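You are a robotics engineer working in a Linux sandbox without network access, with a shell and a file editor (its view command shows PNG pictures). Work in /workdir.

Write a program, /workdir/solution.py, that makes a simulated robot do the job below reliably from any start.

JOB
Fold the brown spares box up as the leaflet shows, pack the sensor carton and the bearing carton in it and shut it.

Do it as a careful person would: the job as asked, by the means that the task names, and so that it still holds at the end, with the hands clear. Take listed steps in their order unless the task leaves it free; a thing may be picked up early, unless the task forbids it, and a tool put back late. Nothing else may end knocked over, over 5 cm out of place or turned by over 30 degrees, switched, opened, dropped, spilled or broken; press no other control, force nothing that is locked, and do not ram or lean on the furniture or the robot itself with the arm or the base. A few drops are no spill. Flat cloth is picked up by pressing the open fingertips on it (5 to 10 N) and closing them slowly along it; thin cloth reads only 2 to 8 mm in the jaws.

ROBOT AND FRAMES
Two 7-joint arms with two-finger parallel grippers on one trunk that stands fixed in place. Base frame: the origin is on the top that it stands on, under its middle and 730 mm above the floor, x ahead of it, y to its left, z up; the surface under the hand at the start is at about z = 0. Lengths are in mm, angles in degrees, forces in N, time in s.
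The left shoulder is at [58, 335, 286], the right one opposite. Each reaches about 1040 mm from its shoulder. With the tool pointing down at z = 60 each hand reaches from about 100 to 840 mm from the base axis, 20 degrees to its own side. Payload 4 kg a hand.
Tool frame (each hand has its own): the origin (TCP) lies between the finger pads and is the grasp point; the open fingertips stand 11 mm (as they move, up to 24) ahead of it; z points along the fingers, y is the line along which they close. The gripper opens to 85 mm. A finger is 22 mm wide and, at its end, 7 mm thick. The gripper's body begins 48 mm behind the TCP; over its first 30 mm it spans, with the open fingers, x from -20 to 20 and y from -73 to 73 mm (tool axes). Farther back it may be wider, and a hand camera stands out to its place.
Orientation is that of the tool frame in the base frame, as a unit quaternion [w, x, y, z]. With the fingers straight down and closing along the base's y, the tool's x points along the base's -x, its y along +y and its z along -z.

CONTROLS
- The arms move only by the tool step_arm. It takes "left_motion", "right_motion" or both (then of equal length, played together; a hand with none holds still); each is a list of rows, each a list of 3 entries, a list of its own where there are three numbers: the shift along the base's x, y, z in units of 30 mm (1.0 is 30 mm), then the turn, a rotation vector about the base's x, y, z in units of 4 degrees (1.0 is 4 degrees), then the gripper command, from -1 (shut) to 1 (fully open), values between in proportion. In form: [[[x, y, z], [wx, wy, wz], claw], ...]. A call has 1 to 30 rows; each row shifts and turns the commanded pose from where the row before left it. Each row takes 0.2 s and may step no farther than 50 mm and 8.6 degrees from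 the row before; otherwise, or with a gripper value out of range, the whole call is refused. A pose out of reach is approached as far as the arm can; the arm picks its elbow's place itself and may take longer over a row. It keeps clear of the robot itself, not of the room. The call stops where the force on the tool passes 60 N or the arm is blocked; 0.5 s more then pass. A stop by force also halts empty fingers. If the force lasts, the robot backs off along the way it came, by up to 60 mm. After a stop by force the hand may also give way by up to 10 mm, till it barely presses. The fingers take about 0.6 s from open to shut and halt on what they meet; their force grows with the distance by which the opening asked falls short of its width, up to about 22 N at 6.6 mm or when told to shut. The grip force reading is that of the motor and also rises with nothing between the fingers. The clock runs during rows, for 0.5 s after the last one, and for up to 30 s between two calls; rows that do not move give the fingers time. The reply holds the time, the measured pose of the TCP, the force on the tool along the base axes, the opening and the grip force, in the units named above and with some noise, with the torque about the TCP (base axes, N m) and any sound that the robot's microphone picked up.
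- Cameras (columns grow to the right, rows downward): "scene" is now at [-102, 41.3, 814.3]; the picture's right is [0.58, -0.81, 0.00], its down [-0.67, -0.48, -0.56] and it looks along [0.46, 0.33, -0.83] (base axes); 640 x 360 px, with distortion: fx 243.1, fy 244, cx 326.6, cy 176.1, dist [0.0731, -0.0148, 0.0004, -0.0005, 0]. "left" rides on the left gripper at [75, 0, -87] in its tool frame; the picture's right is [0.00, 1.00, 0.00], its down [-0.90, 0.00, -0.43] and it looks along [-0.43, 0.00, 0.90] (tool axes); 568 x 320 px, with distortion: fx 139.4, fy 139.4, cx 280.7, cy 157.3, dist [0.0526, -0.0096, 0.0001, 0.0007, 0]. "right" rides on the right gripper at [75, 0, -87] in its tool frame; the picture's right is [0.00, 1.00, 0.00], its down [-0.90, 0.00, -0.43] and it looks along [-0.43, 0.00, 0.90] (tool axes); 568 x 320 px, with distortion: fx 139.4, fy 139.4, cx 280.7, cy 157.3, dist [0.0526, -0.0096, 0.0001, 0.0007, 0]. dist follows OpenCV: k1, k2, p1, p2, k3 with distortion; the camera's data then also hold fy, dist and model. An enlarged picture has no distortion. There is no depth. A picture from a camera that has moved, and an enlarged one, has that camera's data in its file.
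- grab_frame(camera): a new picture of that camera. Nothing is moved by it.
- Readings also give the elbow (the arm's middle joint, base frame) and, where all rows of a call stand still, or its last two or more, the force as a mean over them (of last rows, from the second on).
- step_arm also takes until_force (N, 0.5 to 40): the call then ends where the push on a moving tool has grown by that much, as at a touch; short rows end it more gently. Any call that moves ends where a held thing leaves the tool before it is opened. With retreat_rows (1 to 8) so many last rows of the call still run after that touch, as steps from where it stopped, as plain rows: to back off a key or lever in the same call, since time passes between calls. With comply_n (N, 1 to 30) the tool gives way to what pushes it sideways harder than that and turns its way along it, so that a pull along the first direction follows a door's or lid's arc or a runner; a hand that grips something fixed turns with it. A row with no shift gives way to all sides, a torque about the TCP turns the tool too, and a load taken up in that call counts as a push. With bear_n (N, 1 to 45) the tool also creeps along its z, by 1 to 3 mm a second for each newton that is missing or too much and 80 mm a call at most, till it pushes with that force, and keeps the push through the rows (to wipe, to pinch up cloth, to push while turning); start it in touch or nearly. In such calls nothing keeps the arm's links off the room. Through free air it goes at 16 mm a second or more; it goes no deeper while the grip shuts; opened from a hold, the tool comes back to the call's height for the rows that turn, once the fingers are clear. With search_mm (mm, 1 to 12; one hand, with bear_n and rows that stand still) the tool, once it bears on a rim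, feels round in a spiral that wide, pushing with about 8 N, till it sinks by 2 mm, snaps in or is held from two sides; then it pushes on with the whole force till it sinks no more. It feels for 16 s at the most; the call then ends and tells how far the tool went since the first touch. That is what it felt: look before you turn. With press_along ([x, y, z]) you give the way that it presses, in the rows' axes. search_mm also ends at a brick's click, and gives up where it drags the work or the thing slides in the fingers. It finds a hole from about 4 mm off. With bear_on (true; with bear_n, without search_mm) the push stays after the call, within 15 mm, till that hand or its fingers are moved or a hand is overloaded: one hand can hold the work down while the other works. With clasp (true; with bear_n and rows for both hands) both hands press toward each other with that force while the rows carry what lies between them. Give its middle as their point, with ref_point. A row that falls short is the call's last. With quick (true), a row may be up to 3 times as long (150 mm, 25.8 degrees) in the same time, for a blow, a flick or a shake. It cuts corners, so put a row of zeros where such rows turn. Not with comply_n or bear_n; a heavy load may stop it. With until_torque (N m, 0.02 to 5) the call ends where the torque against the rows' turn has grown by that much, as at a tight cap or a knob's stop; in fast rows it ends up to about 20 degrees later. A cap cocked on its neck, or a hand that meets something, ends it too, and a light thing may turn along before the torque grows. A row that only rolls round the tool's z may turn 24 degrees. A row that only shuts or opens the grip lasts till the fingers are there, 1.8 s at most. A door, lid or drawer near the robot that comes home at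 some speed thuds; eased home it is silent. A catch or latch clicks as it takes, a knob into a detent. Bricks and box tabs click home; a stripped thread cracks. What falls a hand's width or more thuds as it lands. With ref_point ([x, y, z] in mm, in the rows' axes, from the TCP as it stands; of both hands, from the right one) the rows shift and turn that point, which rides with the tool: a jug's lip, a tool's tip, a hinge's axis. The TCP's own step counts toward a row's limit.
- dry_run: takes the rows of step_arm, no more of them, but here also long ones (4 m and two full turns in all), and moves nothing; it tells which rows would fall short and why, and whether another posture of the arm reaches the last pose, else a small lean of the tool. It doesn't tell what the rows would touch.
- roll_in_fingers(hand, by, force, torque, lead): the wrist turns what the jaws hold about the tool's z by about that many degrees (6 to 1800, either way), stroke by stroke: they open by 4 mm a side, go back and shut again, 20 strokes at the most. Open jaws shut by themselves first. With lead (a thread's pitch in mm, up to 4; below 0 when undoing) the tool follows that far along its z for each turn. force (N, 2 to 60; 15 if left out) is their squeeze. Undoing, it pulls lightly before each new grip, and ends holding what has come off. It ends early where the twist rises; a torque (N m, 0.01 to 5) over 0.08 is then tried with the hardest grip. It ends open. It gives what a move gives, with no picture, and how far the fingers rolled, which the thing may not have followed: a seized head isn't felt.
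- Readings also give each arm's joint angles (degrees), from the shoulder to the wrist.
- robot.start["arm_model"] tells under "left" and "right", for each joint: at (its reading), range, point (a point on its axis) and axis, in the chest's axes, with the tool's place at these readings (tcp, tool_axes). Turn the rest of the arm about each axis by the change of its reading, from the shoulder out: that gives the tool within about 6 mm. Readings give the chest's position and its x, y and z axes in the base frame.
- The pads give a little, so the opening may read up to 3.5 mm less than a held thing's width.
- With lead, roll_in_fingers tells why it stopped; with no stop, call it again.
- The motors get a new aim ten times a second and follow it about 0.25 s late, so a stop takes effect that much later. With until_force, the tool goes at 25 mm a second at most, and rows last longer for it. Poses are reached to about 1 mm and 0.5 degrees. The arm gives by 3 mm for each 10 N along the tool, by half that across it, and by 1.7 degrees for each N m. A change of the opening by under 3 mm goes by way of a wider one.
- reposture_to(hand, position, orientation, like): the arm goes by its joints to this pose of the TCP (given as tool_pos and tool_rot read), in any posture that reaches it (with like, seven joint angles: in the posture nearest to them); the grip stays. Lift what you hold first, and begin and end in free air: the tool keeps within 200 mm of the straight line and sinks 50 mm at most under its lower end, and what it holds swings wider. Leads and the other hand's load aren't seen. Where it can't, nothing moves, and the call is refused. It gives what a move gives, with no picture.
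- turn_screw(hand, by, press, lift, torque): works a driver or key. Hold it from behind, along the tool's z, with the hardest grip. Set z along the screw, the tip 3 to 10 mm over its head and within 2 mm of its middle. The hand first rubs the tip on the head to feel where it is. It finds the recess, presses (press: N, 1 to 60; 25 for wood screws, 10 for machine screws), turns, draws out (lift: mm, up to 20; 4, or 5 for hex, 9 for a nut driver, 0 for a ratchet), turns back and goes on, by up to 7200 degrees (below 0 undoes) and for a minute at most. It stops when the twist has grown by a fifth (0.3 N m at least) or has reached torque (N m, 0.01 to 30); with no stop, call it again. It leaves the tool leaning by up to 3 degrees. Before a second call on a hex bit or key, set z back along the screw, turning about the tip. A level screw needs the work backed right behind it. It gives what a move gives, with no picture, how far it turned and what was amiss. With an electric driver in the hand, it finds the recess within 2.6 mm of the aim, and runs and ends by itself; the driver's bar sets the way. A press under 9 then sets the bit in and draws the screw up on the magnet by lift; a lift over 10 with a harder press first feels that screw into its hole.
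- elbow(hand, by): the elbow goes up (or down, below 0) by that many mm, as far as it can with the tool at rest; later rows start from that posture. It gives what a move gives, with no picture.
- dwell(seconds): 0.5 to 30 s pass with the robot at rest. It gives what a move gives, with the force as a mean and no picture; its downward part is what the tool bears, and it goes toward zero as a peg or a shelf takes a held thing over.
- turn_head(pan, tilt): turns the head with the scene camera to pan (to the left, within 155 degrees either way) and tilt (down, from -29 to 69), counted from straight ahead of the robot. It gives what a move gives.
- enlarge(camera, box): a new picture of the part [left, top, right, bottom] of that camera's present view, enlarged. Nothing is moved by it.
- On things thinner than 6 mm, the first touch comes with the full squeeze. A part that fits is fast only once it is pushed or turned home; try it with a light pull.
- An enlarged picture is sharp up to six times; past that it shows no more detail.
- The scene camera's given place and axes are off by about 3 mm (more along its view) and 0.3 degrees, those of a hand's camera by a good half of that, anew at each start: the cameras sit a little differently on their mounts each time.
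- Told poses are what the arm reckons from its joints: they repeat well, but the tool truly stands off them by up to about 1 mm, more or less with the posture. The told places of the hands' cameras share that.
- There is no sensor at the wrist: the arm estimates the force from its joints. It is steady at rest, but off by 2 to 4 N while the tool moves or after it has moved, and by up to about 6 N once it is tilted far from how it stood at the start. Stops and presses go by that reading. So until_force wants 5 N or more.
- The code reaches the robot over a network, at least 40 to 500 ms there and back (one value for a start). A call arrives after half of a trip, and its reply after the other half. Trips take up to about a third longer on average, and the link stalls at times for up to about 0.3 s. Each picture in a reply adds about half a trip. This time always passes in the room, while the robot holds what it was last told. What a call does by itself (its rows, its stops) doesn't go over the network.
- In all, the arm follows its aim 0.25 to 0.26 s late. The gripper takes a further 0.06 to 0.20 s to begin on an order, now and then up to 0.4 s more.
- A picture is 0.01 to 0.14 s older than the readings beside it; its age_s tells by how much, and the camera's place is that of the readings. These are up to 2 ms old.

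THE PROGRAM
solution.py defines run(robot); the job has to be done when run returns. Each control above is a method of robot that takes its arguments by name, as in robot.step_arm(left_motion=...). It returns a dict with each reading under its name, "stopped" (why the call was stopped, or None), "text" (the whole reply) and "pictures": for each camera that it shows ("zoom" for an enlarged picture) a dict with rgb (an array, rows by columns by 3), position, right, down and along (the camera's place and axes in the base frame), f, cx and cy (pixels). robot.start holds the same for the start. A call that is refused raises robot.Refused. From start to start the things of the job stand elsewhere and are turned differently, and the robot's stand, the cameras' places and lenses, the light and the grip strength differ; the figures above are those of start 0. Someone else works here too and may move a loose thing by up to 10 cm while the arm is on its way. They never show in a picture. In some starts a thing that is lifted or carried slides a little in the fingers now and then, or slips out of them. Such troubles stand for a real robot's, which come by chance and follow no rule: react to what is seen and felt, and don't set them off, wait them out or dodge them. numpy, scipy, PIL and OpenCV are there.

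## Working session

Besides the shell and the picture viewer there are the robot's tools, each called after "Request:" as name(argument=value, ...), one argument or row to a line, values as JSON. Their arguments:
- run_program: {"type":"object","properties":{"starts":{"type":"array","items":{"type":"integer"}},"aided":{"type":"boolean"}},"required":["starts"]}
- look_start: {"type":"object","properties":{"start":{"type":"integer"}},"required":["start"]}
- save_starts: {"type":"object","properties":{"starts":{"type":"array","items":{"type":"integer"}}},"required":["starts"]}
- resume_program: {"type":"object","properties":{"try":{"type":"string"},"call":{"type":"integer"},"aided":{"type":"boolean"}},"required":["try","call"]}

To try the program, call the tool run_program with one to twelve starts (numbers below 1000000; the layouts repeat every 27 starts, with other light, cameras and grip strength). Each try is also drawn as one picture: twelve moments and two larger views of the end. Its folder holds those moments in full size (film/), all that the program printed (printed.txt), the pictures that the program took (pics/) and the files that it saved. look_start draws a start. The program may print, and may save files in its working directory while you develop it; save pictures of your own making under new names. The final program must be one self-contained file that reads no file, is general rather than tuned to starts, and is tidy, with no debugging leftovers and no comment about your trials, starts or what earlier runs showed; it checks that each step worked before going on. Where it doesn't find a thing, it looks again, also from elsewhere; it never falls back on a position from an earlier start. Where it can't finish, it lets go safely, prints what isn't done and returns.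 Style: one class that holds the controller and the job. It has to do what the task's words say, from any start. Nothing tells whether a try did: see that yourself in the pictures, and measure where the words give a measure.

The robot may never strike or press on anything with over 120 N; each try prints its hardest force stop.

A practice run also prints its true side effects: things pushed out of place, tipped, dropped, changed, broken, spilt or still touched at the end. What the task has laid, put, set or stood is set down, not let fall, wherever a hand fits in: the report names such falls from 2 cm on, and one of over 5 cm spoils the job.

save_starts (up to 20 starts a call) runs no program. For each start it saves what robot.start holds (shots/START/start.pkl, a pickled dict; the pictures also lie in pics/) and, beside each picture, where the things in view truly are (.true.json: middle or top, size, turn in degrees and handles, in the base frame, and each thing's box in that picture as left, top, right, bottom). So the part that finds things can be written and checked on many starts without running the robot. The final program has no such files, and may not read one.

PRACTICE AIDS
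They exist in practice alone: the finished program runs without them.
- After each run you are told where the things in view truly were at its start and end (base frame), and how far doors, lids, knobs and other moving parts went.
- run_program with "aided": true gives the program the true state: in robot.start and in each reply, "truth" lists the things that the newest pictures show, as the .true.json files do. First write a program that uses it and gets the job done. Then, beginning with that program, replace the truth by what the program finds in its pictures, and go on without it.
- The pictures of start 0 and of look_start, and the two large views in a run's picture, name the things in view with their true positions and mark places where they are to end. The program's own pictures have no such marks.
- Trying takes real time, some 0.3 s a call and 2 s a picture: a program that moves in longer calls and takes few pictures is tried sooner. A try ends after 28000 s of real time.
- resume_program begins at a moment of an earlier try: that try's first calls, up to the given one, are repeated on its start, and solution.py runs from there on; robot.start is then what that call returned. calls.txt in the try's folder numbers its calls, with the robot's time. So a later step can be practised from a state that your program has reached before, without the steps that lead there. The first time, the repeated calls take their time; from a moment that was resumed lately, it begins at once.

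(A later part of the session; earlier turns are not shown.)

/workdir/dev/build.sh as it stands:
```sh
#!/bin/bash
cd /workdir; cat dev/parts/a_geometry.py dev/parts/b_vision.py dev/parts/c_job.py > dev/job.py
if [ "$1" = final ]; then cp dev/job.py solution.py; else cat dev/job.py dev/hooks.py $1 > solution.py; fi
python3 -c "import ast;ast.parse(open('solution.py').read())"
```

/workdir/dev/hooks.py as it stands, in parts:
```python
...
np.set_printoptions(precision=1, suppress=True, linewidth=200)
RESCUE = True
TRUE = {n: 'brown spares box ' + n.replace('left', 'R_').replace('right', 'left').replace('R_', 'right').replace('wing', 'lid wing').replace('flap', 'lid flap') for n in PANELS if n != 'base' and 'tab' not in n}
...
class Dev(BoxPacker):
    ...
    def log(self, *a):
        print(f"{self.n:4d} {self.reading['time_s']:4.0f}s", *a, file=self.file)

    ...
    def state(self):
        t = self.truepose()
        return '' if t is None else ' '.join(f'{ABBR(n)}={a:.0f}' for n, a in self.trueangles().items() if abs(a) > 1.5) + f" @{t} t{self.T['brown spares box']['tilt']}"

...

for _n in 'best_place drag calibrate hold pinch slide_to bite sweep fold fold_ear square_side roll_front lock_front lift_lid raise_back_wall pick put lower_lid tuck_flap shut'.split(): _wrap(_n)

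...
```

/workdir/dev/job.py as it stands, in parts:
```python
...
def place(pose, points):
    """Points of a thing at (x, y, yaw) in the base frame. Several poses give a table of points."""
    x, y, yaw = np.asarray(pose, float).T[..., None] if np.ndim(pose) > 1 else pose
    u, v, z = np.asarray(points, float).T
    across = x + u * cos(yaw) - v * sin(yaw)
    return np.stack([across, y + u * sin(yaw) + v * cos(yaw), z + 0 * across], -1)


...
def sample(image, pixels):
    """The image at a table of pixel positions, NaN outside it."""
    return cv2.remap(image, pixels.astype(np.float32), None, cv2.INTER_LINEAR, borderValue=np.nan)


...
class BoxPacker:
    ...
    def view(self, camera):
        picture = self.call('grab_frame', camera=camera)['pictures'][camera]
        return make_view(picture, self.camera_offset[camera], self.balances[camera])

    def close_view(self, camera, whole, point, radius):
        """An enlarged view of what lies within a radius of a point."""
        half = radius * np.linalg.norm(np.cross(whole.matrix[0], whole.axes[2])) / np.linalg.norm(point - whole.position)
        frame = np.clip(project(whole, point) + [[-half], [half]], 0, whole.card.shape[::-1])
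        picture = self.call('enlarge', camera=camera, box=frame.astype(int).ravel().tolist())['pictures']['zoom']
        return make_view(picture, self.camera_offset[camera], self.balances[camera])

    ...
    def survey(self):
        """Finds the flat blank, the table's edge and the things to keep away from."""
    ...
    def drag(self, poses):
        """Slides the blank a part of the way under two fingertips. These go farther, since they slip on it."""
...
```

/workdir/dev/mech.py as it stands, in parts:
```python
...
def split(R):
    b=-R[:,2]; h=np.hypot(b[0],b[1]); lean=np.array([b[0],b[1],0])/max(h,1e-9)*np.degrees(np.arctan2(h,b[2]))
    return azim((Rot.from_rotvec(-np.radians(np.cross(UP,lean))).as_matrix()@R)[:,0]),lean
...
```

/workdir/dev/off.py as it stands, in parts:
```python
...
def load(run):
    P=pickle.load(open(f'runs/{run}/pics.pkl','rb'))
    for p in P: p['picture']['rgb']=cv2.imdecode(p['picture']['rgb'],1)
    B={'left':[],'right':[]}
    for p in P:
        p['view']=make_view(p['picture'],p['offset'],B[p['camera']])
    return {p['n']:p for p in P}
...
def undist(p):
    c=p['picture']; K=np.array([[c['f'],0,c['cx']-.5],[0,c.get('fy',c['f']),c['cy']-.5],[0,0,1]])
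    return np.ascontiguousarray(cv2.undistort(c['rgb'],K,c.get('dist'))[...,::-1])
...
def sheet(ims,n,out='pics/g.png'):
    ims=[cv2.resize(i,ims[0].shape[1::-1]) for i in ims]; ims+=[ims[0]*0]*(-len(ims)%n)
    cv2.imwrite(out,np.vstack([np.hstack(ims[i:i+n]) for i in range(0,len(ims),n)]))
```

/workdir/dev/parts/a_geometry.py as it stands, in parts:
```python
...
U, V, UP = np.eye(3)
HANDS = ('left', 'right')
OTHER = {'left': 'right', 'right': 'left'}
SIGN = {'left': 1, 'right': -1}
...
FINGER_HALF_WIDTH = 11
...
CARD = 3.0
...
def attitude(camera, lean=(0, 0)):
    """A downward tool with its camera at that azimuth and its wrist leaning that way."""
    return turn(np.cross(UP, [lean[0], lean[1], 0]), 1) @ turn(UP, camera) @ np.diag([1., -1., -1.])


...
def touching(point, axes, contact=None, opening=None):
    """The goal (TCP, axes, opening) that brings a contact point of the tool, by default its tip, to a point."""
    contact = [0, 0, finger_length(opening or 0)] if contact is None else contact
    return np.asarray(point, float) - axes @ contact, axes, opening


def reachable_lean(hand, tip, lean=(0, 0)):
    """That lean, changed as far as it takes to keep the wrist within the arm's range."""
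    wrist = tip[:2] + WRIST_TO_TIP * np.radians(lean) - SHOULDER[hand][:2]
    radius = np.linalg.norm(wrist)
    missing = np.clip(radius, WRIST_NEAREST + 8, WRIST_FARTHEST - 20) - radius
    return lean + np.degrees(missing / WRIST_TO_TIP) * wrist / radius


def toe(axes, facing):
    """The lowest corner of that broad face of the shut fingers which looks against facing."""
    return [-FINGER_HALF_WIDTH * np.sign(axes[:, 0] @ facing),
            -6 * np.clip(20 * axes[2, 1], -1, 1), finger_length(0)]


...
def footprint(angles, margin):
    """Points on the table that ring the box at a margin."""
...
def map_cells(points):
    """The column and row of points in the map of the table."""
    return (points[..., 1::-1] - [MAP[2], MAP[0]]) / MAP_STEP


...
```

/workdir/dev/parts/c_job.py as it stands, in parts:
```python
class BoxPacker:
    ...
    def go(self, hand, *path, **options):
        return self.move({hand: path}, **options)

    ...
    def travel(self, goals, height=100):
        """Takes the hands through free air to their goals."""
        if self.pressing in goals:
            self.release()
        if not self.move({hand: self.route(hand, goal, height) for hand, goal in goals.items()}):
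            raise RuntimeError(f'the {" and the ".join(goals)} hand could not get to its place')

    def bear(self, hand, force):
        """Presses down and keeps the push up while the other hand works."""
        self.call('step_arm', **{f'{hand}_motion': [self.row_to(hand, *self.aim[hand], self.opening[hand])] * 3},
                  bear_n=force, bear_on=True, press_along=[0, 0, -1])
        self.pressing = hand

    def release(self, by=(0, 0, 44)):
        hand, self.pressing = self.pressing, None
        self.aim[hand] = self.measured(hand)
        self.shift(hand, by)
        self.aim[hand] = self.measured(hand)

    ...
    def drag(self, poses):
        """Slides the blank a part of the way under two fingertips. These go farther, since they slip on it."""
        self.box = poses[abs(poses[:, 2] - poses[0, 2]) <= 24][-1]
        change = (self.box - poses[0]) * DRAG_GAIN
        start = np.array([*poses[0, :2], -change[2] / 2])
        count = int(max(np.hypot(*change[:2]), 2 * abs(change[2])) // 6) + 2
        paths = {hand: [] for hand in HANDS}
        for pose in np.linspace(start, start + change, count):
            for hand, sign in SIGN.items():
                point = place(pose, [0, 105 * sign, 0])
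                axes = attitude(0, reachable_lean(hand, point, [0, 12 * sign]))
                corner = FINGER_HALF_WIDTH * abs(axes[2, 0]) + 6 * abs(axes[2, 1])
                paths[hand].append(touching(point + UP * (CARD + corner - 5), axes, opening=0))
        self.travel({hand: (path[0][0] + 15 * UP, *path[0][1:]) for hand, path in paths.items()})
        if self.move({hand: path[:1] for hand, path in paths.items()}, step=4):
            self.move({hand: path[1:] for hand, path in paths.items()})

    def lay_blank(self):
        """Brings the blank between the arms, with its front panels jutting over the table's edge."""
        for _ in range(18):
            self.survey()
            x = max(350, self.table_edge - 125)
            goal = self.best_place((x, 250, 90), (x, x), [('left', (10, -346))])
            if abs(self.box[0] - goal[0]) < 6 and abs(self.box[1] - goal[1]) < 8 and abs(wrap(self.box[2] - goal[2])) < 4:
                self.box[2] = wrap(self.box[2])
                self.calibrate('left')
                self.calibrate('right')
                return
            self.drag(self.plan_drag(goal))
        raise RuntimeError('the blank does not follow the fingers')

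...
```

Request:
resume_program(
  try="038_start0",
  call=134,
  aided=true,
)

```text
start 0: the program ran to its end; ended at 314 s after 29 calls; force stops 0; side effects: spares is still touched; picture: runs/040_start0/film.png
truly, at the start (base frame, mm): brown spares box middle [349.0, 406.0, 2.0], turned 110.0 degrees; sensor carton middle [360.0, 631.0, 10.0], turned 164.0 degrees; brown spares box inside top [347.0, 406.0, 3.0], turned 110.0 degrees; bearing carton middle [250.0, 593.0, 10.0], turned -62.0 degrees; brown spares box right front ear middle [398.0, 541.0, 2.0], turned to -0.0 degrees (shut 90.0, open 0.0); orange t-shirt middle [265.0, -102.0, 13.0], its own corners (two of the hem, then the upper outer ends) [[434.0, 63.0, 16.0], [442.0, -277.0, 8.0], [223.0, -230.0, 1.0], [125.0, 86.0, 5.0]], the middle of its top edge [162.0, -194.0, 2.0], 55% lying open; brown spares box right side middle [311.0, 510.0, 2.0], turned to 0.0 degrees (shut 90.0, open 0.0); brown spares box wall top middle [459.0, 446.0, 2.0], turned to -0.0 degrees (shut 90.0, open 0.0); brown spares box inner wall middle [484.0, 455.0, 2.0], turned to -0.0 degrees (shut 90.0, open 0.0); brown spares box front wall middle [434.0, 437.0, 2.0], turned to -0.0 degrees (shut 90.0, open 0.0); brown spares box right back ear middle [227.0, 479.0, 2.0], turned to 0.0 degrees (shut 90.0, open 0.0); brown spares box left back ear middle [302.0, 272.0, 2.0], turned to 0.0 degrees (shut 90.0, open 0.0); brown spares box left side middle [387.0, 303.0, 2.0], turned to 0.0 degrees (shut 90.0, open 0.0); brown spares box left lid wing middle [216.0, 252.0, 2.0], turned to 0.0 degrees (shut 90.0, open 0.0); brown spares box back wall middle [264.0, 375.0, 2.0], turned to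 -0.0 degrees (shut 90.0, open 0.0); blue plug middle [199.0, 785.0, 6.0], turned -90.0 degrees
truly, at the end (base frame, mm): brown spares box middle [363.0, 268.0, 1.0], turned 89.0 degrees; sensor carton middle [360.0, 631.0, 10.0], turned 164.0 degrees; bearing carton middle [250.0, 593.0, 10.0], turned -62.0 degrees; brown spares box back wall middle [273.0, 269.0, 2.0], turned to 0.4 degrees (shut 90.0, open 0.0); brown spares box left side middle [362.0, 181.0, 25.0], turned to 90.1 degrees (shut 90.0, open 0.0); brown spares box inner wall middle [423.0, 267.0, 26.0], turned to 91.5 degrees (shut 90.0, open 0.0); brown spares box left back ear middle [278.0, 166.0, 25.0], turned to -39.9 degrees (shut 90.0, open 0.0); brown spares box wall top middle [426.0, 267.0, 49.0], turned to 87.7 degrees (shut 90.0, open 0.0); brown spares box front wall middle [430.0, 267.0, 25.0], turned to 89.4 degrees (shut 90.0, open 0.0); brown spares box right side middle [364.0, 354.0, 25.0], turned to 89.9 degrees (shut 90.0, open 0.0); brown spares box right back ear middle [282.0, 373.0, 25.0], turned to -41.6 degrees (shut 90.0, open 0.0); brown spares box lid middle [188.0, 270.0, 2.0], turned to -0.2 degrees (shut 90.0, open 0.0); brown spares box left lid wing middle [183.0, 171.0, 2.0], turned to 0.0 degrees (shut 90.0, open 0.0); brown spares box right lid wing middle [186.0, 370.0, 2.0], turned to 0.0 degrees (shut 90.0, open 0.0); brown spares box lid flap middle [107.0, 272.0, 2.0], turned to -0.0 degrees (shut 90.0, open 0.0); orange t-shirt middle [265.0, -102.0, 13.0], its own corners (two of the hem, then the upper outer ends) [[434.0, 63.0, 16.0], [442.0, -277.0, 8.0], [223.0, -230.0, 1.0], [125.0, 86.0, 5.0]], the middle of its top edge [162.0, -194.0, 2.0],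 55% lying open
truly, parts that move: brown spares box right front ear turns from 90 (shut) to 0 (open) degrees: -0 at the start, -0 to 90 on the way, 89.6 at the end; brown spares box right side turns from 90 (shut) to 0 (open) degrees: 0 at the start, 0 to 90.1 on the way, 89.9 at the end; brown spares box wall top turns from 90 (shut) to 0 (open) degrees: -0 at the start, -0 to 97.5 on the way, 87.7 at the end; brown spares box inner wall turns from 90 (shut) to 0 (open) degrees: -0 at the start, -0 to 110.2 on the way, 91.5 at the end; brown spares box front wall turns from 90 (shut) to 0 (open) degrees: -0 at the start, -0 to 90.6 on the way, 89.4 at the end; brown spares box right back ear turns from 90 (shut) to 0 (open) degrees: 0 at the start, -41.7 to 0 on the way, -41.6 at the end; brown spares box left back ear turns from 90 (shut) to 0 (open) degrees: 0 at the start, -40 to 0 on the way, -39.9 at the end; brown spares box left side turns from 90 (shut) to 0 (open) degrees: 0 at the start, 0 to 90.3 on the way, 90.1 at the end
   3  270s    fit left err [-1.7  3.5 -0.7] share 0.62 {'FW': 35, 'WT': 55, 'IW': 61} | FW=51 WT=55 IW=61 LS=90 LFE=87 LBE=-42 RS=90 RFE=88 RBE=-40 @[
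  14  292s    >> ['stopped in row 5 (left hand): the held thing left the tool; the commanded pose is now the measured one']

  16  295s    >> ['stopped in row 3 (left hand): the held thing left the tool; the commanded pose is now the measured one']

  19  298s roll_front -> None l:F[1.6 0.9 4.7] w16.6 r:F[-1.  -3.3 27.8] w0.0 | FW=90 WT=74 IW=95 LS=90 LFE=90 LBE=-42 RS=90 RFE=90 RBE=-40 @[363.4 26
  26  311s    >> ['heard: click, click']

  27  312s lock_front -> None l:F[-1.2 -1.   0.2] w0.0 r:F[ 0.4 -3.1 27.9] w0.0 | FW=89 WT=88 IW=92 LS=90 LFE=90 LBE=-42 RS=90 RFE=90 RBE=-40 @[363.  
  29  314s    fit left err [-1.8  2.9 -0.7] share 0.88 {'FW': 89.5, 'WT': 86, 'IW': 94} | FW=89 WT=88 IW=92 LS=90 LFE=90 LBE=-42 RS=90 RFE=90 RBE=-40 

END 313.6 FW=89 WT=88 IW=92 LS=90 LFE=90 LBE=-42 RS=90 RFE=90 RBE=-40 @[363.  267.8  89.2] t0
```

```bash
cd /workdir && cat > dev/stats.py <<'E'
import re,sys,glob,pickle,numpy as np,collections
np.set_printoptions(precision=1,suppress=True)
D=collections.OrderedDict()
for d in sys.argv[1:]:
    P={p['n']:p for p in pickle.load(open(d+'/pics.pkl','rb'))}
    for l in open(d+'/log.txt'):
        m=re.match(r'\s*(\d+)\s+\d+s\s+fit (\w+) err \[(.*?)\] share ([\d.]+)',l)
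        if m:
            p=P[int(m[1])]; st=[x for x in p['stack'] if x not in('run','look','view','call')]
            D.setdefault(st[0]+' '+m[2],[]).append([*map(float,m[3].split()),float(m[4])])
for k,v in D.items():
    v=np.array(v); print(f'{k:26s} n={len(v):3d} mean',v[:,:3].mean(0),'sd',v[:,:3].std(0),'max',abs(v[:,:3]).max(0),'share %.2f min %.2f'%(v[:,3].mean(),v[:,3].min()))
E
python3 dev/stats.py runs/038_start*
```

```text
lay_blank right            n= 29 mean [0.2 0.8 0.1] sd [1.3 0.8 0.2] max [2.8 2.7 0.4] share 0.84 min 0.61
lay_blank left             n=  6 mean [0.3 0.2 0. ] sd [0.3 1.  0.2] max [0.5 1.6 0.3] share 0.75 min 0.68
fold_sides left            n= 18 mean [ 0.1  0.5 -0. ] sd [0.5 1.  0.2] max [1.2 1.7 0.4] share 0.77 min 0.66
fold_sides right           n= 18 mean [-0.   0.2  0. ] sd [0.6 0.5 0.2] max [1.3 1.1 0.3] share 0.91 min 0.81
fold_front_ears right      n=  6 mean [-0.4  0.1 -0. ] sd [0.6 0.5 0.1] max [1.1 0.8 0.1] share 0.91 min 0.81
fold_front_ears left       n= 18 mean [-0.1  0.4 -0.1] sd [0.6 1.1 0.1] max [1.3 1.9 0.3] share 0.78 min 0.58
fold_front left            n= 20 mean [-0.3  0.9 -0.1] sd [0.7 1.1 0.2] max [1.6 2.6 0.7] share 0.80 min 0.64
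fold_back_ears right       n= 25 mean [0.1 0.1 0.1] sd [0.8 0.4 0.2] max [1.5 1.  0.4] share 0.98 min 0.96
fold_back_ears left        n= 20 mean [-0.5  0.4 -0.2] sd [0.6 0.9 0.1] max [1.3 1.6 0.5] share 0.94 min 0.80
crease_lid left            n= 15 mean [-0.5  0.  -0.1] sd [0.7 0.8 0.2] max [1.6 1.6 0.6] share 0.97 min 0.94
crease_lid right           n= 30 mean [ 0.2  0.  -0.1] sd [0.9 0.5 0.2] max [1.9 1.2 0.5] share 0.96 min 0.93
raise_back_wall right      n= 20 mean [0.  0.3 0.1] sd [0.7 0.6 0.3] max [1.4 1.6 1. ] share 0.93 min 0.84
raise_back_wall left       n=  5 mean [-0.7  0.  -0.2] sd [0.6 1.1 0.2] max [1.3 1.7 0.6] share 0.98 min 0.96
pack left                  n= 27 mean [-0.4  0.6 -0.8] sd [0.8 0.9 0.2] max [1.7 1.9 1.2] share 0.90 min 0.76
shut left                  n=  7 mean [-1.   0.6 -0.5] sd [0.7 1.1 0.4] max [2.  1.5 1.3] share 0.93 min 0.84
shut right                 n=  7 mean [-0.2  1.3  0.1] sd [0.8 2.1 0.2] max [1.5 6.1 0.4] share 0.94 min 0.82
```

```bash
cd /workdir; cut -c1-330 runs/034_start15/log.txt | head -20; ls runs/034_start15 runs/034_start15/film shots/15 shots/15/pics; python3 - <<'E'
import json,glob
for f in sorted(glob.glob('/workdir/shots/15/pics/*.true.json')):
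    d=json.load(open(f)); d=d if isinstance(d,list) else d.get('things',d)
    for t in d:
        if any(k in t['name'] for k in ('shirt','flap','lid','carton')) or t['name']=='brown spares box': print(f[-20:-10],t['name'],t['centre'],t.get('yaw'),t.get('now'),t.get('corners'))
E
```

```text
   3    4s    fit right err [0.7 0.  0.2] share 0.68  |  @[ 352.9  336.4 -157.2] t0
   3    4s    table edge 326.0
   3    4s    RESCUE edge 508
   3    4s best_place . . . -> [371 295  87] l:F[-0.1  0.6 -0.3] w0.0 r:F[0.6 0.4 0.9] w0.0 |  @[ 352.9  336.4 -157.2] t0
   6    9s    fit right FAILED  |  @[ 352.9  336.4 -157.2] t0
   6    9s    RESCUE {}
  10   16s drag . -> None l:F[ 0.3 -0.2 -1.1] w0.0 r:F[ 0.5  0.  -0.8] w0.0 |  @[ 379.6  373.2 -171.8] t0
  13   18s    fit right FAILED  |  @[ 379.6  373.2 -171.8] t0
  13   18s    fit right FAILED  |  @[ 379.6  373.2 -171.8] t0
  16   22s    fit right FAILED  |  @[ 379.6  373.2 -171.8] t0
  16   22s    fit right err [ 0.8 -0.1  0.5] share 0.59  |  @[ 379.6  373.2 -171.8] t0
  16   22s    table edge 508
  16   22s best_place . . . -> [371 300  87] l:F[-0.2  0.4 -1.3] w0.0 r:F[ 1.4 -0.4  0. ] w0.0 |  @[ 379.6  373.2 -171.8] t0
  19   27s    fit right FAILED  |  @[ 379.6  373.2 -171.8] t0
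  19   27s    RESCUE {}
  23   34s drag . -> None l:F[ 0.8 -0.6 -1.3] w0.0 r:F[ 0.2 -0.1  0.7] w0.0 |  @[409. 400. 174.] t0
  26   36s    fit right FAILED  |  @[409. 400. 174.] t0
  26   36s    fit right err [0.6 0.5 0.3] share 0.69  |  @[409. 400. 174.] t0
  26   36s    table edge 508
  26   36s best_place . . . -> [371 335  87] l:F[ 0.2 -0.2 -1.7] w0.0 r:F[-0.5 -0.4  0.4] w0.0 |  @[409. 400. 174.] t0
runs/034_start15:
calls.txt
film
film.png
log.txt
pics
pics.pkl
printed.txt
solution.py

runs/034_start15/film:
00_0s.png
01_15s.png
02_27s.png
03_33s.png
04_49s.png
05_64s.png
06_80s.png
07_98s.png
08_115s.png
09_123s.png
10_141s.png
11_156s.png

shots/15:
pics
start.pkl

shots/15/pics:
000_left.json
000_left.png
000_left.true.json
000_right.json
000_right.png
000_right.true.json
000_scene.json
000_scene.png
000_scene.true.json
s/000_left brown spares box [353.0, 336.0, 2.0] -157.0 None None
s/000_left sensor carton [363.0, 630.0, 10.0] 30.0 None None
s/000_left bearing carton [222.0, 619.0, 10.0] -157.0 None None
s/000_left orange t-shirt [315.0, -52.0, 13.0] None None [[492.0, -227.0, 8.0], [484.0, 114.0, 16.0], [181.0, 146.0, 7.0], [219.0, -180.0, 14.0]]
s/000_left brown spares box lid flap [452.0, 100.0, 4.0] None -0.0 None
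s/000_left brown spares box right lid wing [330.0, 133.0, 3.0] None 0.0 None
s/000_left brown spares box lid [421.0, 175.0, 3.0] None 0.3 None
s/000_left brown spares box left lid wing [514.0, 210.0, 3.0] None -0.0 None
/000_right brown spares box [353.0, 336.0, 2.0] -157.0 None None
/000_right sensor carton [363.0, 630.0, 10.0] 30.0 None None
/000_right bearing carton [222.0, 619.0, 10.0] -157.0 None None
/000_right orange t-shirt [315.0, -52.0, 13.0] None None [[492.0, -227.0, 8.0], [484.0, 114.0, 16.0], [181.0, 146.0, 7.0], [219.0, -180.0, 14.0]]
/000_right brown spares box lid flap [452.0, 100.0, 4.0] None -0.0 None
/000_right brown spares box right lid wing [330.0, 133.0, 3.0] None 0.0 None
/000_right brown spares box lid [421.0, 175.0, 3.0] None 0.3 None
/000_right brown spares box left lid wing [514.0, 210.0, 3.0] None -0.0 None
/000_scene brown spares box [353.0, 336.0, 2.0] -157.0 None None
/000_scene sensor carton [363.0, 630.0, 10.0] 30.0 None None
/000_scene bearing carton [222.0, 619.0, 10.0] -157.0 None None
/000_scene orange t-shirt [315.0, -52.0, 13.0] None None [[492.0, -227.0, 8.0], [484.0, 114.0, 16.0], [181.0, 146.0, 7.0], [219.0, -180.0, 14.0]]
/000_scene brown spares box lid flap [452.0, 100.0, 4.0] None -0.0 None
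/000_scene brown spares box right lid wing [330.0, 133.0, 3.0] None 0.0 None
/000_scene brown spares box lid [421.0, 175.0, 3.0] None 0.3 None
/000_scene brown spares box left lid wing [514.0, 210.0, 3.0] None -0.0 None
```

Request:
look_start(
  start=15,
)

```text
time_s: 0.0
left_tool_pos: [206.9, 780.9, 283.2]
left_tool_rot: [-0.001, 0.0, 1.0, -0.001]
left_force: [0.0, 0.0, 0.0]
left_ft_torque: [0.0, 0.0, 0.0]
left_gripper_width: 85.3
left_grip_force: 0.1
left_joint angles: [-58.8, 24.3, 20.5, 81.0, -8.5, 76.3, -100.4]
left_elbow: [145.9, 483.0, 668.0]
right_tool_pos: [374.8, 28.2, 275.6]
right_tool_rot: [0.0, 0.0, 1.0, 0.0]
right_force: [0.0, 0.0, 0.0]
right_ft_torque: [0.0, 0.0, 0.0]
right_gripper_width: 85.3
right_grip_force: 0.2
right_joint angles: [48.4, 24.4, -0.1, 81.0, 0.1, 74.5, 131.5]
right_elbow: [179.0, -203.2, 669.0]
chest position: [0.0, -0.0, 285.9]
chest axes: [[1.0, -0.0002, 0.0], [0.0002, 1.0, 0.0], [0.0, 0.0, 1.0]]
head pan, tilt: [39.7, 59.5]
pictures: runs/041_start15/pics/000_scene.png, runs/041_start15/pics/000_right.png, runs/041_start15/pics/000_left.png
```

View /workdir/shots/15/pics/000_scene.png

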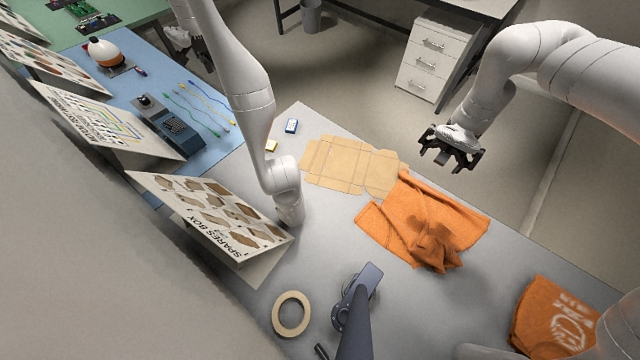

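View /workdir/runs/034_start15/film.png

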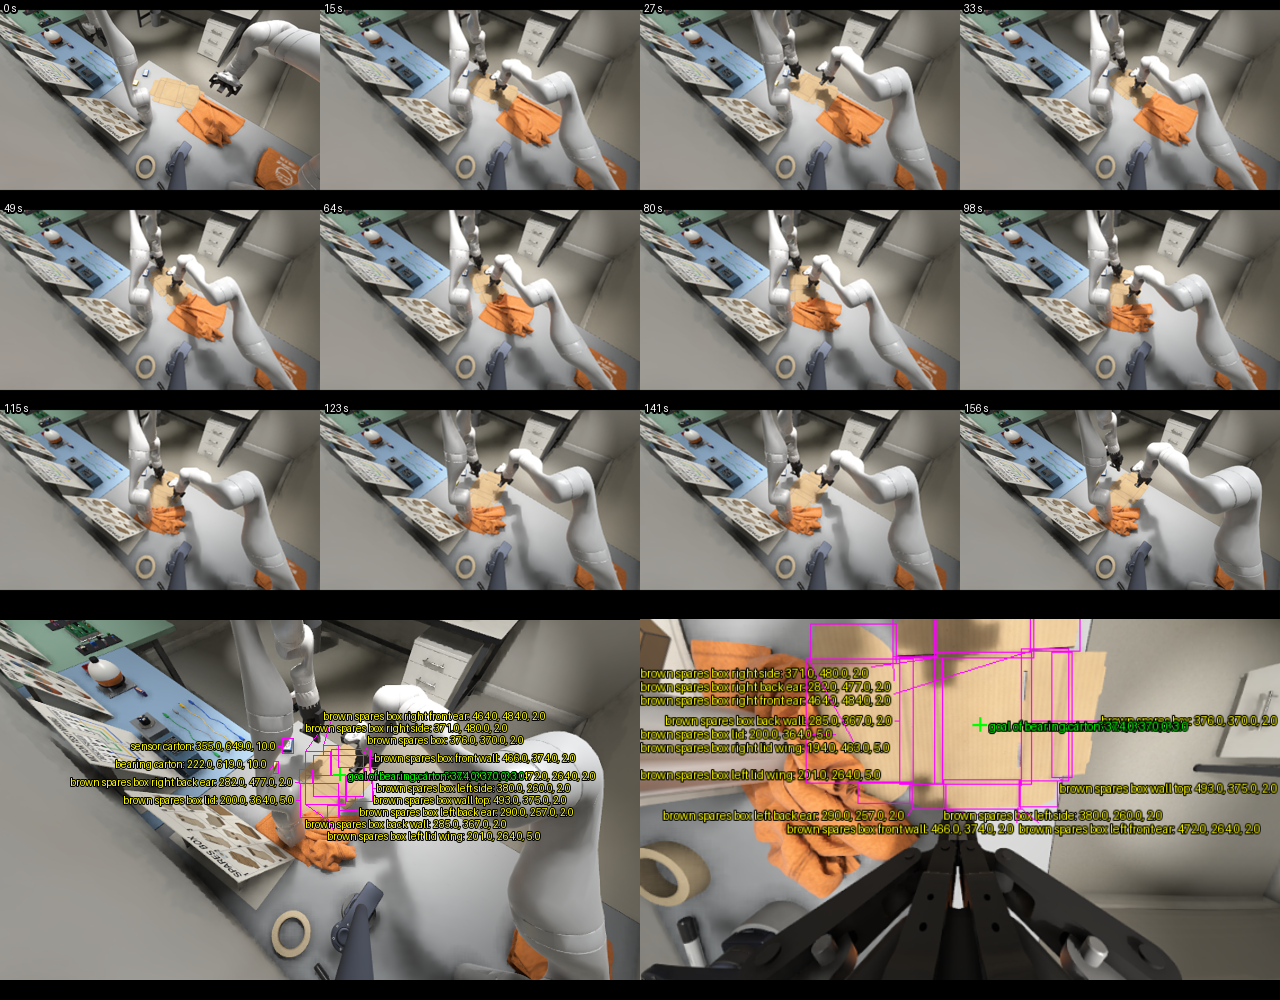

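```bash
cd /workdir && cat > dev/x_shirt.py <<'E'


def RESUME(s):
    def shot():
        s.survey(); v = s.view('right'); s.close_view('right', v, place(s.box, [0, 250, 0]), 140)
        print(s.state(), s.T['orange t-shirt']['centre'], s.T['orange t-shirt']['corners'], s.T[TRUE['flap']]['centre'])
    shot()
    for d in (30, 30):
        end = np.array([*place(s.box, [0, -d, 0])[:2], s.box[2]])
        s.drag(np.linspace(s.box, end, 5)); shot()
E
dev/build.sh dev/x_shirt.py
```

```text
(no output)
```

Request:
run_program(
  starts=[15],
  aided=true,
)

```text
start 15: the program ran to its end; ended at 29 s after 24 calls; force stops 0; side effects: none; picture: runs/042_start15/film.png
truly, at the start (base frame, mm): brown spares box middle [353.0, 336.0, 2.0], turned -157.0 degrees; sensor carton middle [363.0, 630.0, 10.0], turned 30.0 degrees; brown spares box inside top [354.0, 335.0, 3.0], turned -157.0 degrees; bearing carton middle [222.0, 619.0, 10.0], turned -157.0 degrees; orange t-shirt middle [315.0, -52.0, 13.0], its own corners (two of the hem, then the upper outer ends) [[484.0, 114.0, 16.0], [492.0, -227.0, 8.0], [273.0, -180.0, 1.0], [175.0, 136.0, 5.0]], the middle of its top edge [212.0, -144.0, 2.0], 55% lying open; yellow plug middle [204.0, 845.0, 6.0], turned -90.0 degrees; blue plug middle [249.0, 835.0, 6.0], turned -90.0 degrees; grey plug middle [159.0, 832.0, 6.0], turned 90.0 degrees; brown spares box lid flap middle [452.0, 100.0, 4.0], turned to -0.0 degrees (shut 90.0, open 0.0); brown spares box right lid wing middle [330.0, 133.0, 3.0], turned to 0.0 degrees (shut 90.0, open 0.0); green plug middle [114.0, 841.0, 6.0], turned -90.0 degrees; brown spares box lid middle [421.0, 175.0, 3.0], turned to 0.3 degrees (shut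 90.0, open 0.0); brown spares box right back ear middle [286.0, 211.0, 2.0], turned to -0.0 degrees (shut 90.0, open 0.0); brown spares box back wall middle [388.0, 253.0, 2.0], turned to 0.5 degrees (shut 90.0, open 0.0); brown spares box left lid wing middle [514.0, 210.0, 3.0], turned to -0.0 degrees (shut 90.0, open 0.0); brown spares box left back ear middle [489.0, 296.0, 2.0], turned to -0.0 degrees (shut 90.0, open 0.0)
truly, at the end (base frame, mm): brown spares box middle [330.0, 389.0, 2.0], turned -157.0 degrees; sensor carton middle [363.0, 630.0, 10.0], turned 30.0 degrees; brown spares box inside top [331.0, 388.0, 3.0], turned -157.0 degrees; bearing carton middle [222.0, 619.0, 10.0], turned -157.0 degrees; brown spares box front wall middle [295.0, 472.0, 2.0], turned to -0.0 degrees (shut 90.0, open 0.0); brown spares box wall top middle [284.0, 497.0, 2.0], turned to 0.6 degrees (shut 90.0, open 0.0); brown spares box right lid wing middle [309.0, 186.0, 3.0], turned to 0.0 degrees (shut 90.0, open 0.0); brown spares box inner wall middle [274.0, 521.0, 2.0], turned to 0.0 degrees (shut 90.0, open 0.0); brown spares box left front ear middle [395.0, 517.0, 2.0], turned to 0.0 degrees (shut 90.0, open 0.0); brown spares box lid flap middle [431.0, 154.0, 4.0], turned to -0.0 degrees (shut 90.0, open 0.0); brown spares box left side middle [432.0, 432.0, 2.0], turned to 0.0 degrees (shut 90.0, open 0.0); orange t-shirt middle [316.0, -27.0, 11.0], its own corners (two of the hem, then the upper outer ends) [[518.0, 150.0, 5.0], [509.0, -201.0, 9.0], [273.0, -180.0, 1.0], [167.0, 161.0, 4.0]], the middle of its top edge [218.0, -121.0, 2.0], 64% lying open; brown spares box lid middle [399.0, 228.0, 3.0], turned to 0.9 degrees (shut 90.0, open 0.0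); brown spares box right front ear middle [193.0, 431.0, 2.0], turned to 0.0 degrees (shut 90.0, open 0.0); brown spares box right back ear middle [264.0, 264.0, 2.0], turned to 0.1 degrees (shut 90.0, open 0.0); brown spares box right side middle [229.0, 346.0, 2.0], turned to 0.0 degrees (shut 90.0, open 0.0)
truly, parts that move: brown spares box lid flap turns from 90 (shut) to 0 (open) degrees: -0 at the start, -0 to -0 on the way, -0 at the end; brown spares box right lid wing turns from 90 (shut) to 0 (open) degrees: 0 at the start, 0 to 0 on the way, 0 at the end; brown spares box lid turns from 90 (shut) to 0 (open) degrees: 0.3 at the start, 0.3 to 1 on the way, 0.9 at the end; brown spares box right back ear turns from 90 (shut) to 0 (open) degrees: -0 at the start, -0 to 0.1 on the way, 0.1 at the end; brown spares box back wall turns from 90 (shut) to 0 (open) degrees: 0.5 at the start, -0 to 0.5 on the way, -0 at the end; brown spares box left lid wing turns from 90 (shut) to 0 (open) degrees: -0 at the start, -0 to -0 on the way, -0 at the end; brown spares box left back ear turns from 90 (shut) to 0 (open) degrees: -0 at the start, -0 to -0 on the way, 0 at the end; brown spares box inner wall turns from 90 (shut) to 0 (open) degrees: 0 at the start, 0 to 0 on the way, 0 at the end
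 @[ 353.1  336.4 -157.1] t0 [315.0, -52.0, 13.0] [[492.0, -227.0, 8.0], [484.0, 114.0, 16.0], [181.0, 146.0, 7.0], [219.0, -180.0, 14.0]] [452.0, 100.0, 4.0]
 @[ 341.6  362.8 -157.4] t0 [315.0, -45.0, 13.0] [[492.0, -226.0, 9.0], [491.0, 125.0, 7.0], [178.0, 153.0, 7.0], [219.0, -178.0, 15.0]] [440.0, 127.0, 4.0]
 @[ 330.4  389.  -156.8] t0 [316.0, -27.0, 11.0] [[518.0, 150.0, 5.0], [173.0, 170.0, 7.0], [215.0, -172.0, 4.0], [509.0, -201.0, 9.0]] [431.0, 154.0, 4.0]
END 27.8  @[ 330.4  389.  -156.8] t0
```

```bash
cd /workdir && python3 - <<'E'
exec(open('dev/off.py').read())
import glob
P=load(sorted(glob.glob('runs/*_start15'))[-1][5:])
sheet([cv2.resize(undist(p),(568,320)) for p in P.values() if p['control']=='enlarge' and p['camera']=='right'],2)
E
```

```text
(no output)
```

View /workdir/pics/g.png

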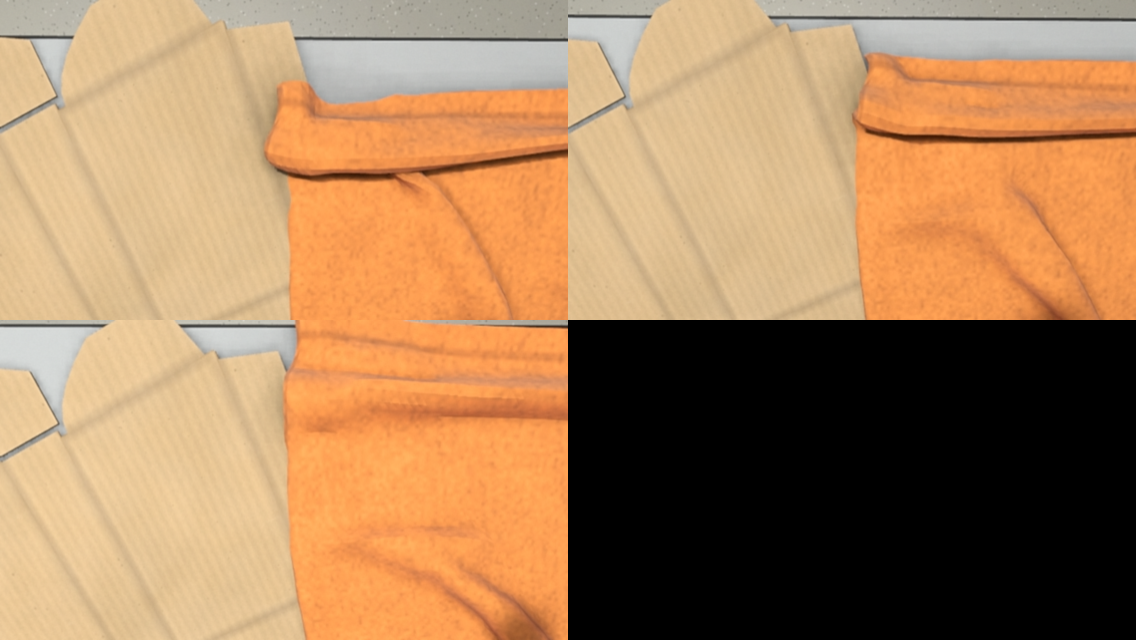

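```bash
cd /workdir && cat > dev/sub.py <<'E'
def sub(path,*pairs):
    path='/workdir/dev/parts/'+path
    s=open(path).read()
    for a,b in pairs:
        assert s.count(a)==1,(s.count(a),a)
        s=s.replace(a,b)
    open(path,'w').write(s)
E
python3 - <<'E'
exec(open('/workdir/dev/sub.py').read())
sub('c_job.py',
('''    def lay_blank(self):
''','''    def free_blank(self):
        """Draws the blank out from under a thing while the nearer hand pins that down. False if nothing is on it."""
        outline = place(self.box, footprint(self.angles, 0))
        depth = np.fmax(0, -sample(self.room, map_cells(outline[None]))[0])
        if depth.max() < 16:
            return False
        centre, covered = place(self.box, [0, 0, 0]), outline[depth.argmax()]
        away = (centre - covered) / np.linalg.norm(centre - covered)
        hand = 'right' if away[1] > 0 else 'left'
        pin = covered - 25 * away + 30 * UP
        path = [on_card(OTHER[hand], centre + away * way) for way in np.arange(0, depth.max() + 45, 5)]
        self.travel({hand: touching(pin, attitude(0, reachable_lean(hand, pin)), opening=0),
                     OTHER[hand]: (path[0][0] + 15 * UP, *path[0][1:])})
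        self.bear(hand, 15)
        self.go(OTHER[hand], *path, step=5)
        self.release()
        return True

    def lay_blank(self):
'''),
('''            self.survey()
            x = max''','''            self.survey()
            if self.free_blank():
                continue
            x = max'''),
('''        paths = {hand: [] for hand in HANDS}
        for pose in np.linspace(start, start + change, count):
            for hand, sign in SIGN.items():
                point = place(pose, [0, 105 * sign, 0])
                axes = attitude(0, reachable_lean(hand, point, [0, 12 * sign]))
                corner = FINGER_HALF_WIDTH * abs(axes[2, 0]) + 6 * abs(axes[2, 1])
                paths[hand].append(touching(point + UP * (CARD + corner - 5), axes, opening=0))
''','''        paths = {hand: [on_card(hand, place(pose, [0, 105 * sign, 0])) for pose in np.linspace(start, start + change, count)]
                 for hand, sign in SIGN.items()}
'''))
sub('a_geometry.py',
('''def toe(axes, facing):''','''def on_card(hand, point):
    """The goal at which the shut fingers press on flat card hard enough to slide it."""
    axes = attitude(0, reachable_lean(hand, point, [0, 12 * SIGN[hand]]))
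    corner = FINGER_HALF_WIDTH * abs(axes[2, 0]) + 6 * abs(axes[2, 1])
    return touching(point + UP * (CARD + corner - 5), axes, opening=0)


def toe(axes, facing):'''))
E
sed -i 's/^RESCUE = True/RESCUE = False/; s/best_place drag calibrate/best_place free_blank drag calibrate/' dev/hooks.py
cat > dev/x_shirt.py <<'E'


def RESUME(s):
    def shot():
        s.survey(); v = s.view('right'); s.close_view('right', v, place(s.box, [0, 250, 0]), 140)
        print(s.state(), s.T['orange t-shirt']['centre'], s.T['orange t-shirt']['corners'], s.T[TRUE['flap']]['centre'])
    shot()
    for _ in range(3):
        if not s.free_blank(): break
        shot()
    s.calibrate = lambda hand: None
    s.lay_blank(); shot()
E
dev/build.sh dev/x_shirt.py
```

```text
(no output)
```

Request:
run_program(
  starts=[15],
  aided=true,
)

```text
start 15: the program ran to its end; ended at 286 s after 180 calls; force stops 4, the hardest at 60 N; side effects: spares sensors on the floor; club tee was pushed out of place; spares is still touched; spares front is still touched; picture: runs/043_start15/film.png
truly, at the start (base frame, mm): brown spares box middle [353.0, 336.0, 2.0], turned -157.0 degrees; sensor carton middle [363.0, 630.0, 10.0], turned 30.0 degrees; brown spares box inside top [354.0, 335.0, 3.0], turned -157.0 degrees; bearing carton middle [222.0, 619.0, 10.0], turned -157.0 degrees; orange t-shirt middle [315.0, -52.0, 13.0], its own corners (two of the hem, then the upper outer ends) [[484.0, 114.0, 16.0], [492.0, -227.0, 8.0], [273.0, -180.0, 1.0], [175.0, 136.0, 5.0]], the middle of its top edge [212.0, -144.0, 2.0], 55% lying open; yellow plug middle [204.0, 845.0, 6.0], turned -90.0 degrees; blue plug middle [249.0, 835.0, 6.0], turned -90.0 degrees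; grey plug middle [159.0, 832.0, 6.0], turned 90.0 degrees; brown spares box lid flap middle [452.0, 100.0, 4.0], turned to -0.0 degrees (shut 90.0, open 0.0); brown spares box right lid wing middle [330.0, 133.0, 3.0], turned to 0.0 degrees (shut 90.0, open 0.0); green plug middle [114.0, 841.0, 6.0], turned -90.0 degrees; brown spares box lid middle [421.0, 175.0, 3.0], turned to 0.3 degrees (shut 90.0, open 0.0); brown spares box right back ear middle [286.0, 211.0, 2.0], turned to -0.0 degrees (shut 90.0, open 0.0); brown spares box back wall middle [388.0, 253.0, 2.0], turned to 0.5 degrees (shut 90.0, open 0.0); brown spares box left lid wing middle [514.0, 210.0, 3.0], turned to -0.0 degrees (shut 90.0, open 0.0); brown spares box left back ear middle [489.0, 296.0, 2.0], turned to -0.0 degrees (shut 90.0, open 0.0)
truly, at the end (base frame, mm): brown spares box middle [284.0, 594.0, 2.0], turned -155.0 degrees; brown spares box inside top [285.0, 592.0, 4.0], turned -155.0 degrees; bearing carton middle [172.0, 749.0, 10.0], turned -155.0 degrees; brown spares box front wall middle [246.0, 675.0, 2.0], turned to 0.6 degrees (shut 90.0, open 0.0); brown spares box wall top middle [234.0, 700.0, 2.0], turned to 0.4 degrees (shut 90.0, open 0.0); brown spares box inner wall middle [223.0, 724.0, 2.0], turned to 0.2 degrees (shut 90.0, open 0.0); brown spares box lid flap middle [392.0, 362.0, 9.0], turned to 0.3 degrees (shut 90.0, open 0.0); brown spares box left front ear middle [344.0, 724.0, 2.0], turned to 0.8 degrees (shut 90.0, open 0.0); brown spares box right front ear middle [145.0, 631.0, 2.0], turned to 0.9 degrees (shut 90.0, open 0.0); brown spares box left side middle [384.0, 640.0, 3.0], turned to 1.0 degrees (shut 90.0, open 0.0); brown spares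 box right side middle [184.0, 547.0, 2.0], turned to 0.8 degrees (shut 90.0, open 0.0); brown spares box lid middle [358.0, 435.0, 6.0], turned to 0.6 degrees (shut 90.0, open 0.0); orange t-shirt middle [343.0, 156.0, 7.0], its own corners (two of the hem, then the upper outer ends) [[466.0, 412.0, 6.0], [522.0, 99.0, -91.0], [352.0, -57.0, 1.0], [136.0, 272.0, 5.0]], the middle of its top edge [273.0, 28.0, 2.0], 65% lying open; brown spares box back wall middle [322.0, 512.0, 3.0], turned to 0.8 degrees (shut 90.0, open 0.0); brown spares box right lid wing middle [269.0, 390.0, 6.0], turned to -0.0 degrees (shut 90.0, open 0.0); blue plug middle [249.0, 835.0, 6.0], turned -90.0 degrees
truly, parts that move: brown spares box lid flap turns from 90 (shut) to 0 (open) degrees: -0 at the start, -1.4 to 0.4 on the way, 0.3 at the end; brown spares box right lid wing turns from 90 (shut) to 0 (open) degrees: 0 at the start, 0 to 0 on the way, -0 at the end; brown spares box lid turns from 90 (shut) to 0 (open) degrees: 0.3 at the start, -0.1 to 1.7 on the way, 0.6 at the end; brown spares box right back ear turns from 90 (shut) to 0 (open) degrees: -0 at the start, -0 to 0.5 on the way, 0.4 at the end; brown spares box back wall turns from 90 (shut) to 0 (open) degrees: 0.5 at the start, 0 to 2.1 on the way, 0.8 at the end; brown spares box left lid wing turns from 90 (shut) to 0 (open) degrees: -0 at the start, -0 to -0 on the way, -0 at the end; brown spares box left back ear turns from 90 (shut) to 0 (open) degrees: -0 at the start, -0 to 0.5 on the way, 0.5 at the end; brown spares box inner wall turns from 90 (shut) to 0 (open) degrees: 0 at the start, 0 to 0.2 on the way, 0.2 at the end
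 @[ 353.1  336.4 -157.1] t0 [315.0, -52.0, 13.0] [[492.0, -227.0, 8.0], [484.0, 114.0, 16.0], [181.0, 146.0, 7.0], [219.0, -180.0, 14.0]] [452.0, 100.0, 4.0]
 @[ 345.4  368.6 -158.4] t0 [317.0, -42.0, 13.0] [[498.0, 131.0, 4.0], [179.0, 153.0, 7.0], [219.0, -177.0, 15.0], [499.0, -220.0, 9.0]] [439.0, 131.0, 4.0]
 @[ 344.   375.8 -158.8] t0 [318.0, -40.0, 12.0] [[504.0, -213.0, 9.0], [502.0, 136.0, 2.0], [179.0, 153.0, 7.0], [219.0, -177.0, 15.0]] [437.0, 137.0, 4.0]
 @[ 336.   413.6 -159.9] t0 [321.0, -15.0, 10.0] [[526.0, -170.0, -20.0], [522.0, 182.0, -5.0], [169.0, 171.0, 7.0], [219.0, -167.0, 2.0]] [424.0, 174.0, 5.0]
Traceback (most recent call last):
  File "solution.py", line 1243, in run
    (globals().get('RESUME') or Dev.run)(job)
    ~~~~~~~~~~~~~~~~~~~~~~~~~~~~~~~~~~~~^^^^^
  File "solution.py", line 1260, in RESUME
    s.lay_blank(); shot()
    ~~~~~~~~~~~^^
  File "solution.py", line 726, in lay_blank
    raise RuntimeError('the blank does not follow the fingers')
RuntimeError: the blank does not follow the fingers

END 286.0  @[ 284.   593.6 -155. ] t1
```

```bash
cd /workdir && grep "best_place\|drag\|free_\|>>" $(ls -d runs/*_start15 | tail -1)/log.txt | grep -v "free_blank -> False" | sed 's/l:F.*|//' | cut -c1-170; python3 - <<'E'
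exec(open('dev/off.py').read())
import glob
P=load(sorted(glob.glob('runs/*_start15'))[-1][5:])
sheet([cv2.resize(undist(p),(568,320)) for p in P.values() if p['control']=='enlarge' and p['camera']=='right'],2)
E
```

```text
   9   18s    moved brown spares box [353.0, 336.0, 2.0] [345.0, 369.0, 2.0] ['free_blank', 'go']
  10   19s free_blank -> True   @[ 345.4  369.  -158.3] t0
  20   32s free_blank -> True   @[ 344.   376.4 -158.9] t0
  29   44s    moved brown spares box [344.0, 376.0, 2.0] [336.0, 415.0, 2.0] ['free_blank', 'go']
  30   45s free_blank -> True   @[ 336.2  415.  -159.9] t0
  43   59s    >> ['stopped in row 18 (left hand): the force on the tool passed its limit at 60 N (the readings are from after the stop); the commanded pose is now the mea
  44   60s free_blank -> True   @[ 336.   414.8 -159.8] t0
  51   72s    >> ['stopped in row 18 (left hand): the force on the tool passed its limit at 60 N (the readings are from after the stop); the commanded pose is now the mea
  52   72s free_blank -> True   @[ 335.2  411.6 -159.5] t0
  59   85s    moved brown spares box [336.0, 411.0, 2.0] [334.0, 423.0, 2.0] ['lay_blank', 'free_blank']
  60   86s free_blank -> True   @[ 333.8  423.4 -159.3] t0
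  68   98s free_blank -> True   @[ 332.6  429.2 -159.7] t0
  75  110s    moved brown spares box [334.0, 423.0, 2.0] [332.0, 435.0, 2.0] ['lay_blank', 'free_blank']
  76  111s free_blank -> True   @[ 332.   436.2 -159.8] t1
  83  122s    moved brown spares box [336.0, 423.0, 3.0] [330.0, 462.0, 2.0] ['lay_blank', 'free_blank']
  83  122s    moved sensor carton [363.0, 646.0, 10.0] [365.0, 667.0, 10.0] ['lay_blank', 'free_blank']
  84  123s free_blank -> True  BW=2 LID=2 @[ 330.   462.2 -159.8] t0
  90  131s    moved brown spares box [335.0, 437.0, 2.0] [341.0, 419.0, 3.0] ['lay_blank', 'free_blank']
  91  136s    moved brown spares box [341.0, 419.0, 3.0] [332.0, 446.0, 2.0] ['lay_blank', 'free_blank']
  92  137s free_blank -> True   @[ 331.4  447.  -157. ] t1
  99  149s    moved brown spares box [332.0, 441.0, 3.0] [322.0, 482.0, 2.0] ['lay_blank', 'free_blank']
  99  149s    moved sensor carton [365.0, 667.0, 10.0] [368.0, 679.0, 10.0] ['lay_blank', 'free_blank']
  99  149s    moved bearing carton [222.0, 623.0, 10.0] [215.0, 642.0, 10.0] ['lay_blank', 'free_blank']
 100  150s free_blank -> True  BW=2 @[ 322.   482.4 -157.9] t0
 108  163s free_blank -> True   @[ 321.   489.4 -157.2] t1
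 114  170s    moved brown spares box [322.0, 484.0, 3.0] [323.0, 468.0, 3.0] ['lay_blank', 'free_blank']
 115  173s    moved brown spares box [323.0, 468.0, 3.0] [321.0, 481.0, 2.0] ['lay_blank', 'free_blank']
 115  173s    >> ['stopped in row 16 (left hand): the force on the tool passed its limit at 60 N (the readings are from after the stop); the commanded pose is now the mea
 116  174s free_blank -> True   @[ 320.6  481.  -156.3] t0
 123  186s    moved brown spares box [321.0, 481.0, 2.0] [313.0, 515.0, 2.0] ['lay_blank', 'free_blank']
 123  186s    moved sensor carton [369.0, 682.0, 10.0] [371.0, 700.0, 10.0] ['lay_blank', 'free_blank']
 123  186s    moved bearing carton [212.0, 649.0, 10.0] [204.0, 673.0, 10.0] ['lay_blank', 'free_blank']
 124  187s free_blank -> True   @[ 312.6  515.6 -156.6] t0
 131  199s    >> ['stopped in row 19 (left hand): the force on the tool passed its limit at 60 N (the readings are from after the stop); the commanded pose is now the mea
 132  200s free_blank -> True   @[ 312.   513.6 -155.9] t0
 139  213s    moved brown spares box [313.0, 512.0, 2.0] [305.0, 545.0, 2.0] ['lay_blank', 'free_blank']
 139  213s    moved sensor carton [371.0, 708.0, 10.0] [371.0, 727.0, 10.0] ['lay_blank', 'free_blank']
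 139  213s    moved bearing carton [201.0, 681.0, 10.0] [194.0, 702.0, 10.0] ['lay_blank', 'free_blank']
 140  214s free_blank -> True   @[ 304.8  544.6 -157.1] t0
 147  228s    moved brown spares box [307.0, 538.0, 2.0] [302.0, 550.0, 2.0] ['lay_blank', 'free_blank']
 147  228s    moved sensor carton [371.0, 728.0, 10.0] [368.0, 796.0, -720.0] ['lay_blank', 'free_blank']
 147  228s    >> ['heard: thud']
 148  229s free_blank -> True   @[ 301.4  550.8 -156.6] t1
 155  241s    moved brown spares box [304.0, 541.0, 2.0] [298.0, 566.0, 2.0] ['lay_blank', 'free_blank']
 155  241s    moved bearing carton [191.0, 708.0, 10.0] [185.0, 723.0, 10.0] ['lay_blank', 'free_blank']
 156  242s free_blank -> True   @[ 298.2  566.  -156.7] t0
 164  256s free_blank -> True   @[ 294.   574.  -156.1] t1
 172  271s free_blank -> True   @[ 291.   581.  -156.1] t1
 179  284s    moved brown spares box [291.0, 579.0, 2.0] [284.0, 592.0, 2.0] ['lay_blank', 'free_blank']
 180  286s free_blank -> True   @[ 284.   593.6 -155. ] t1
```

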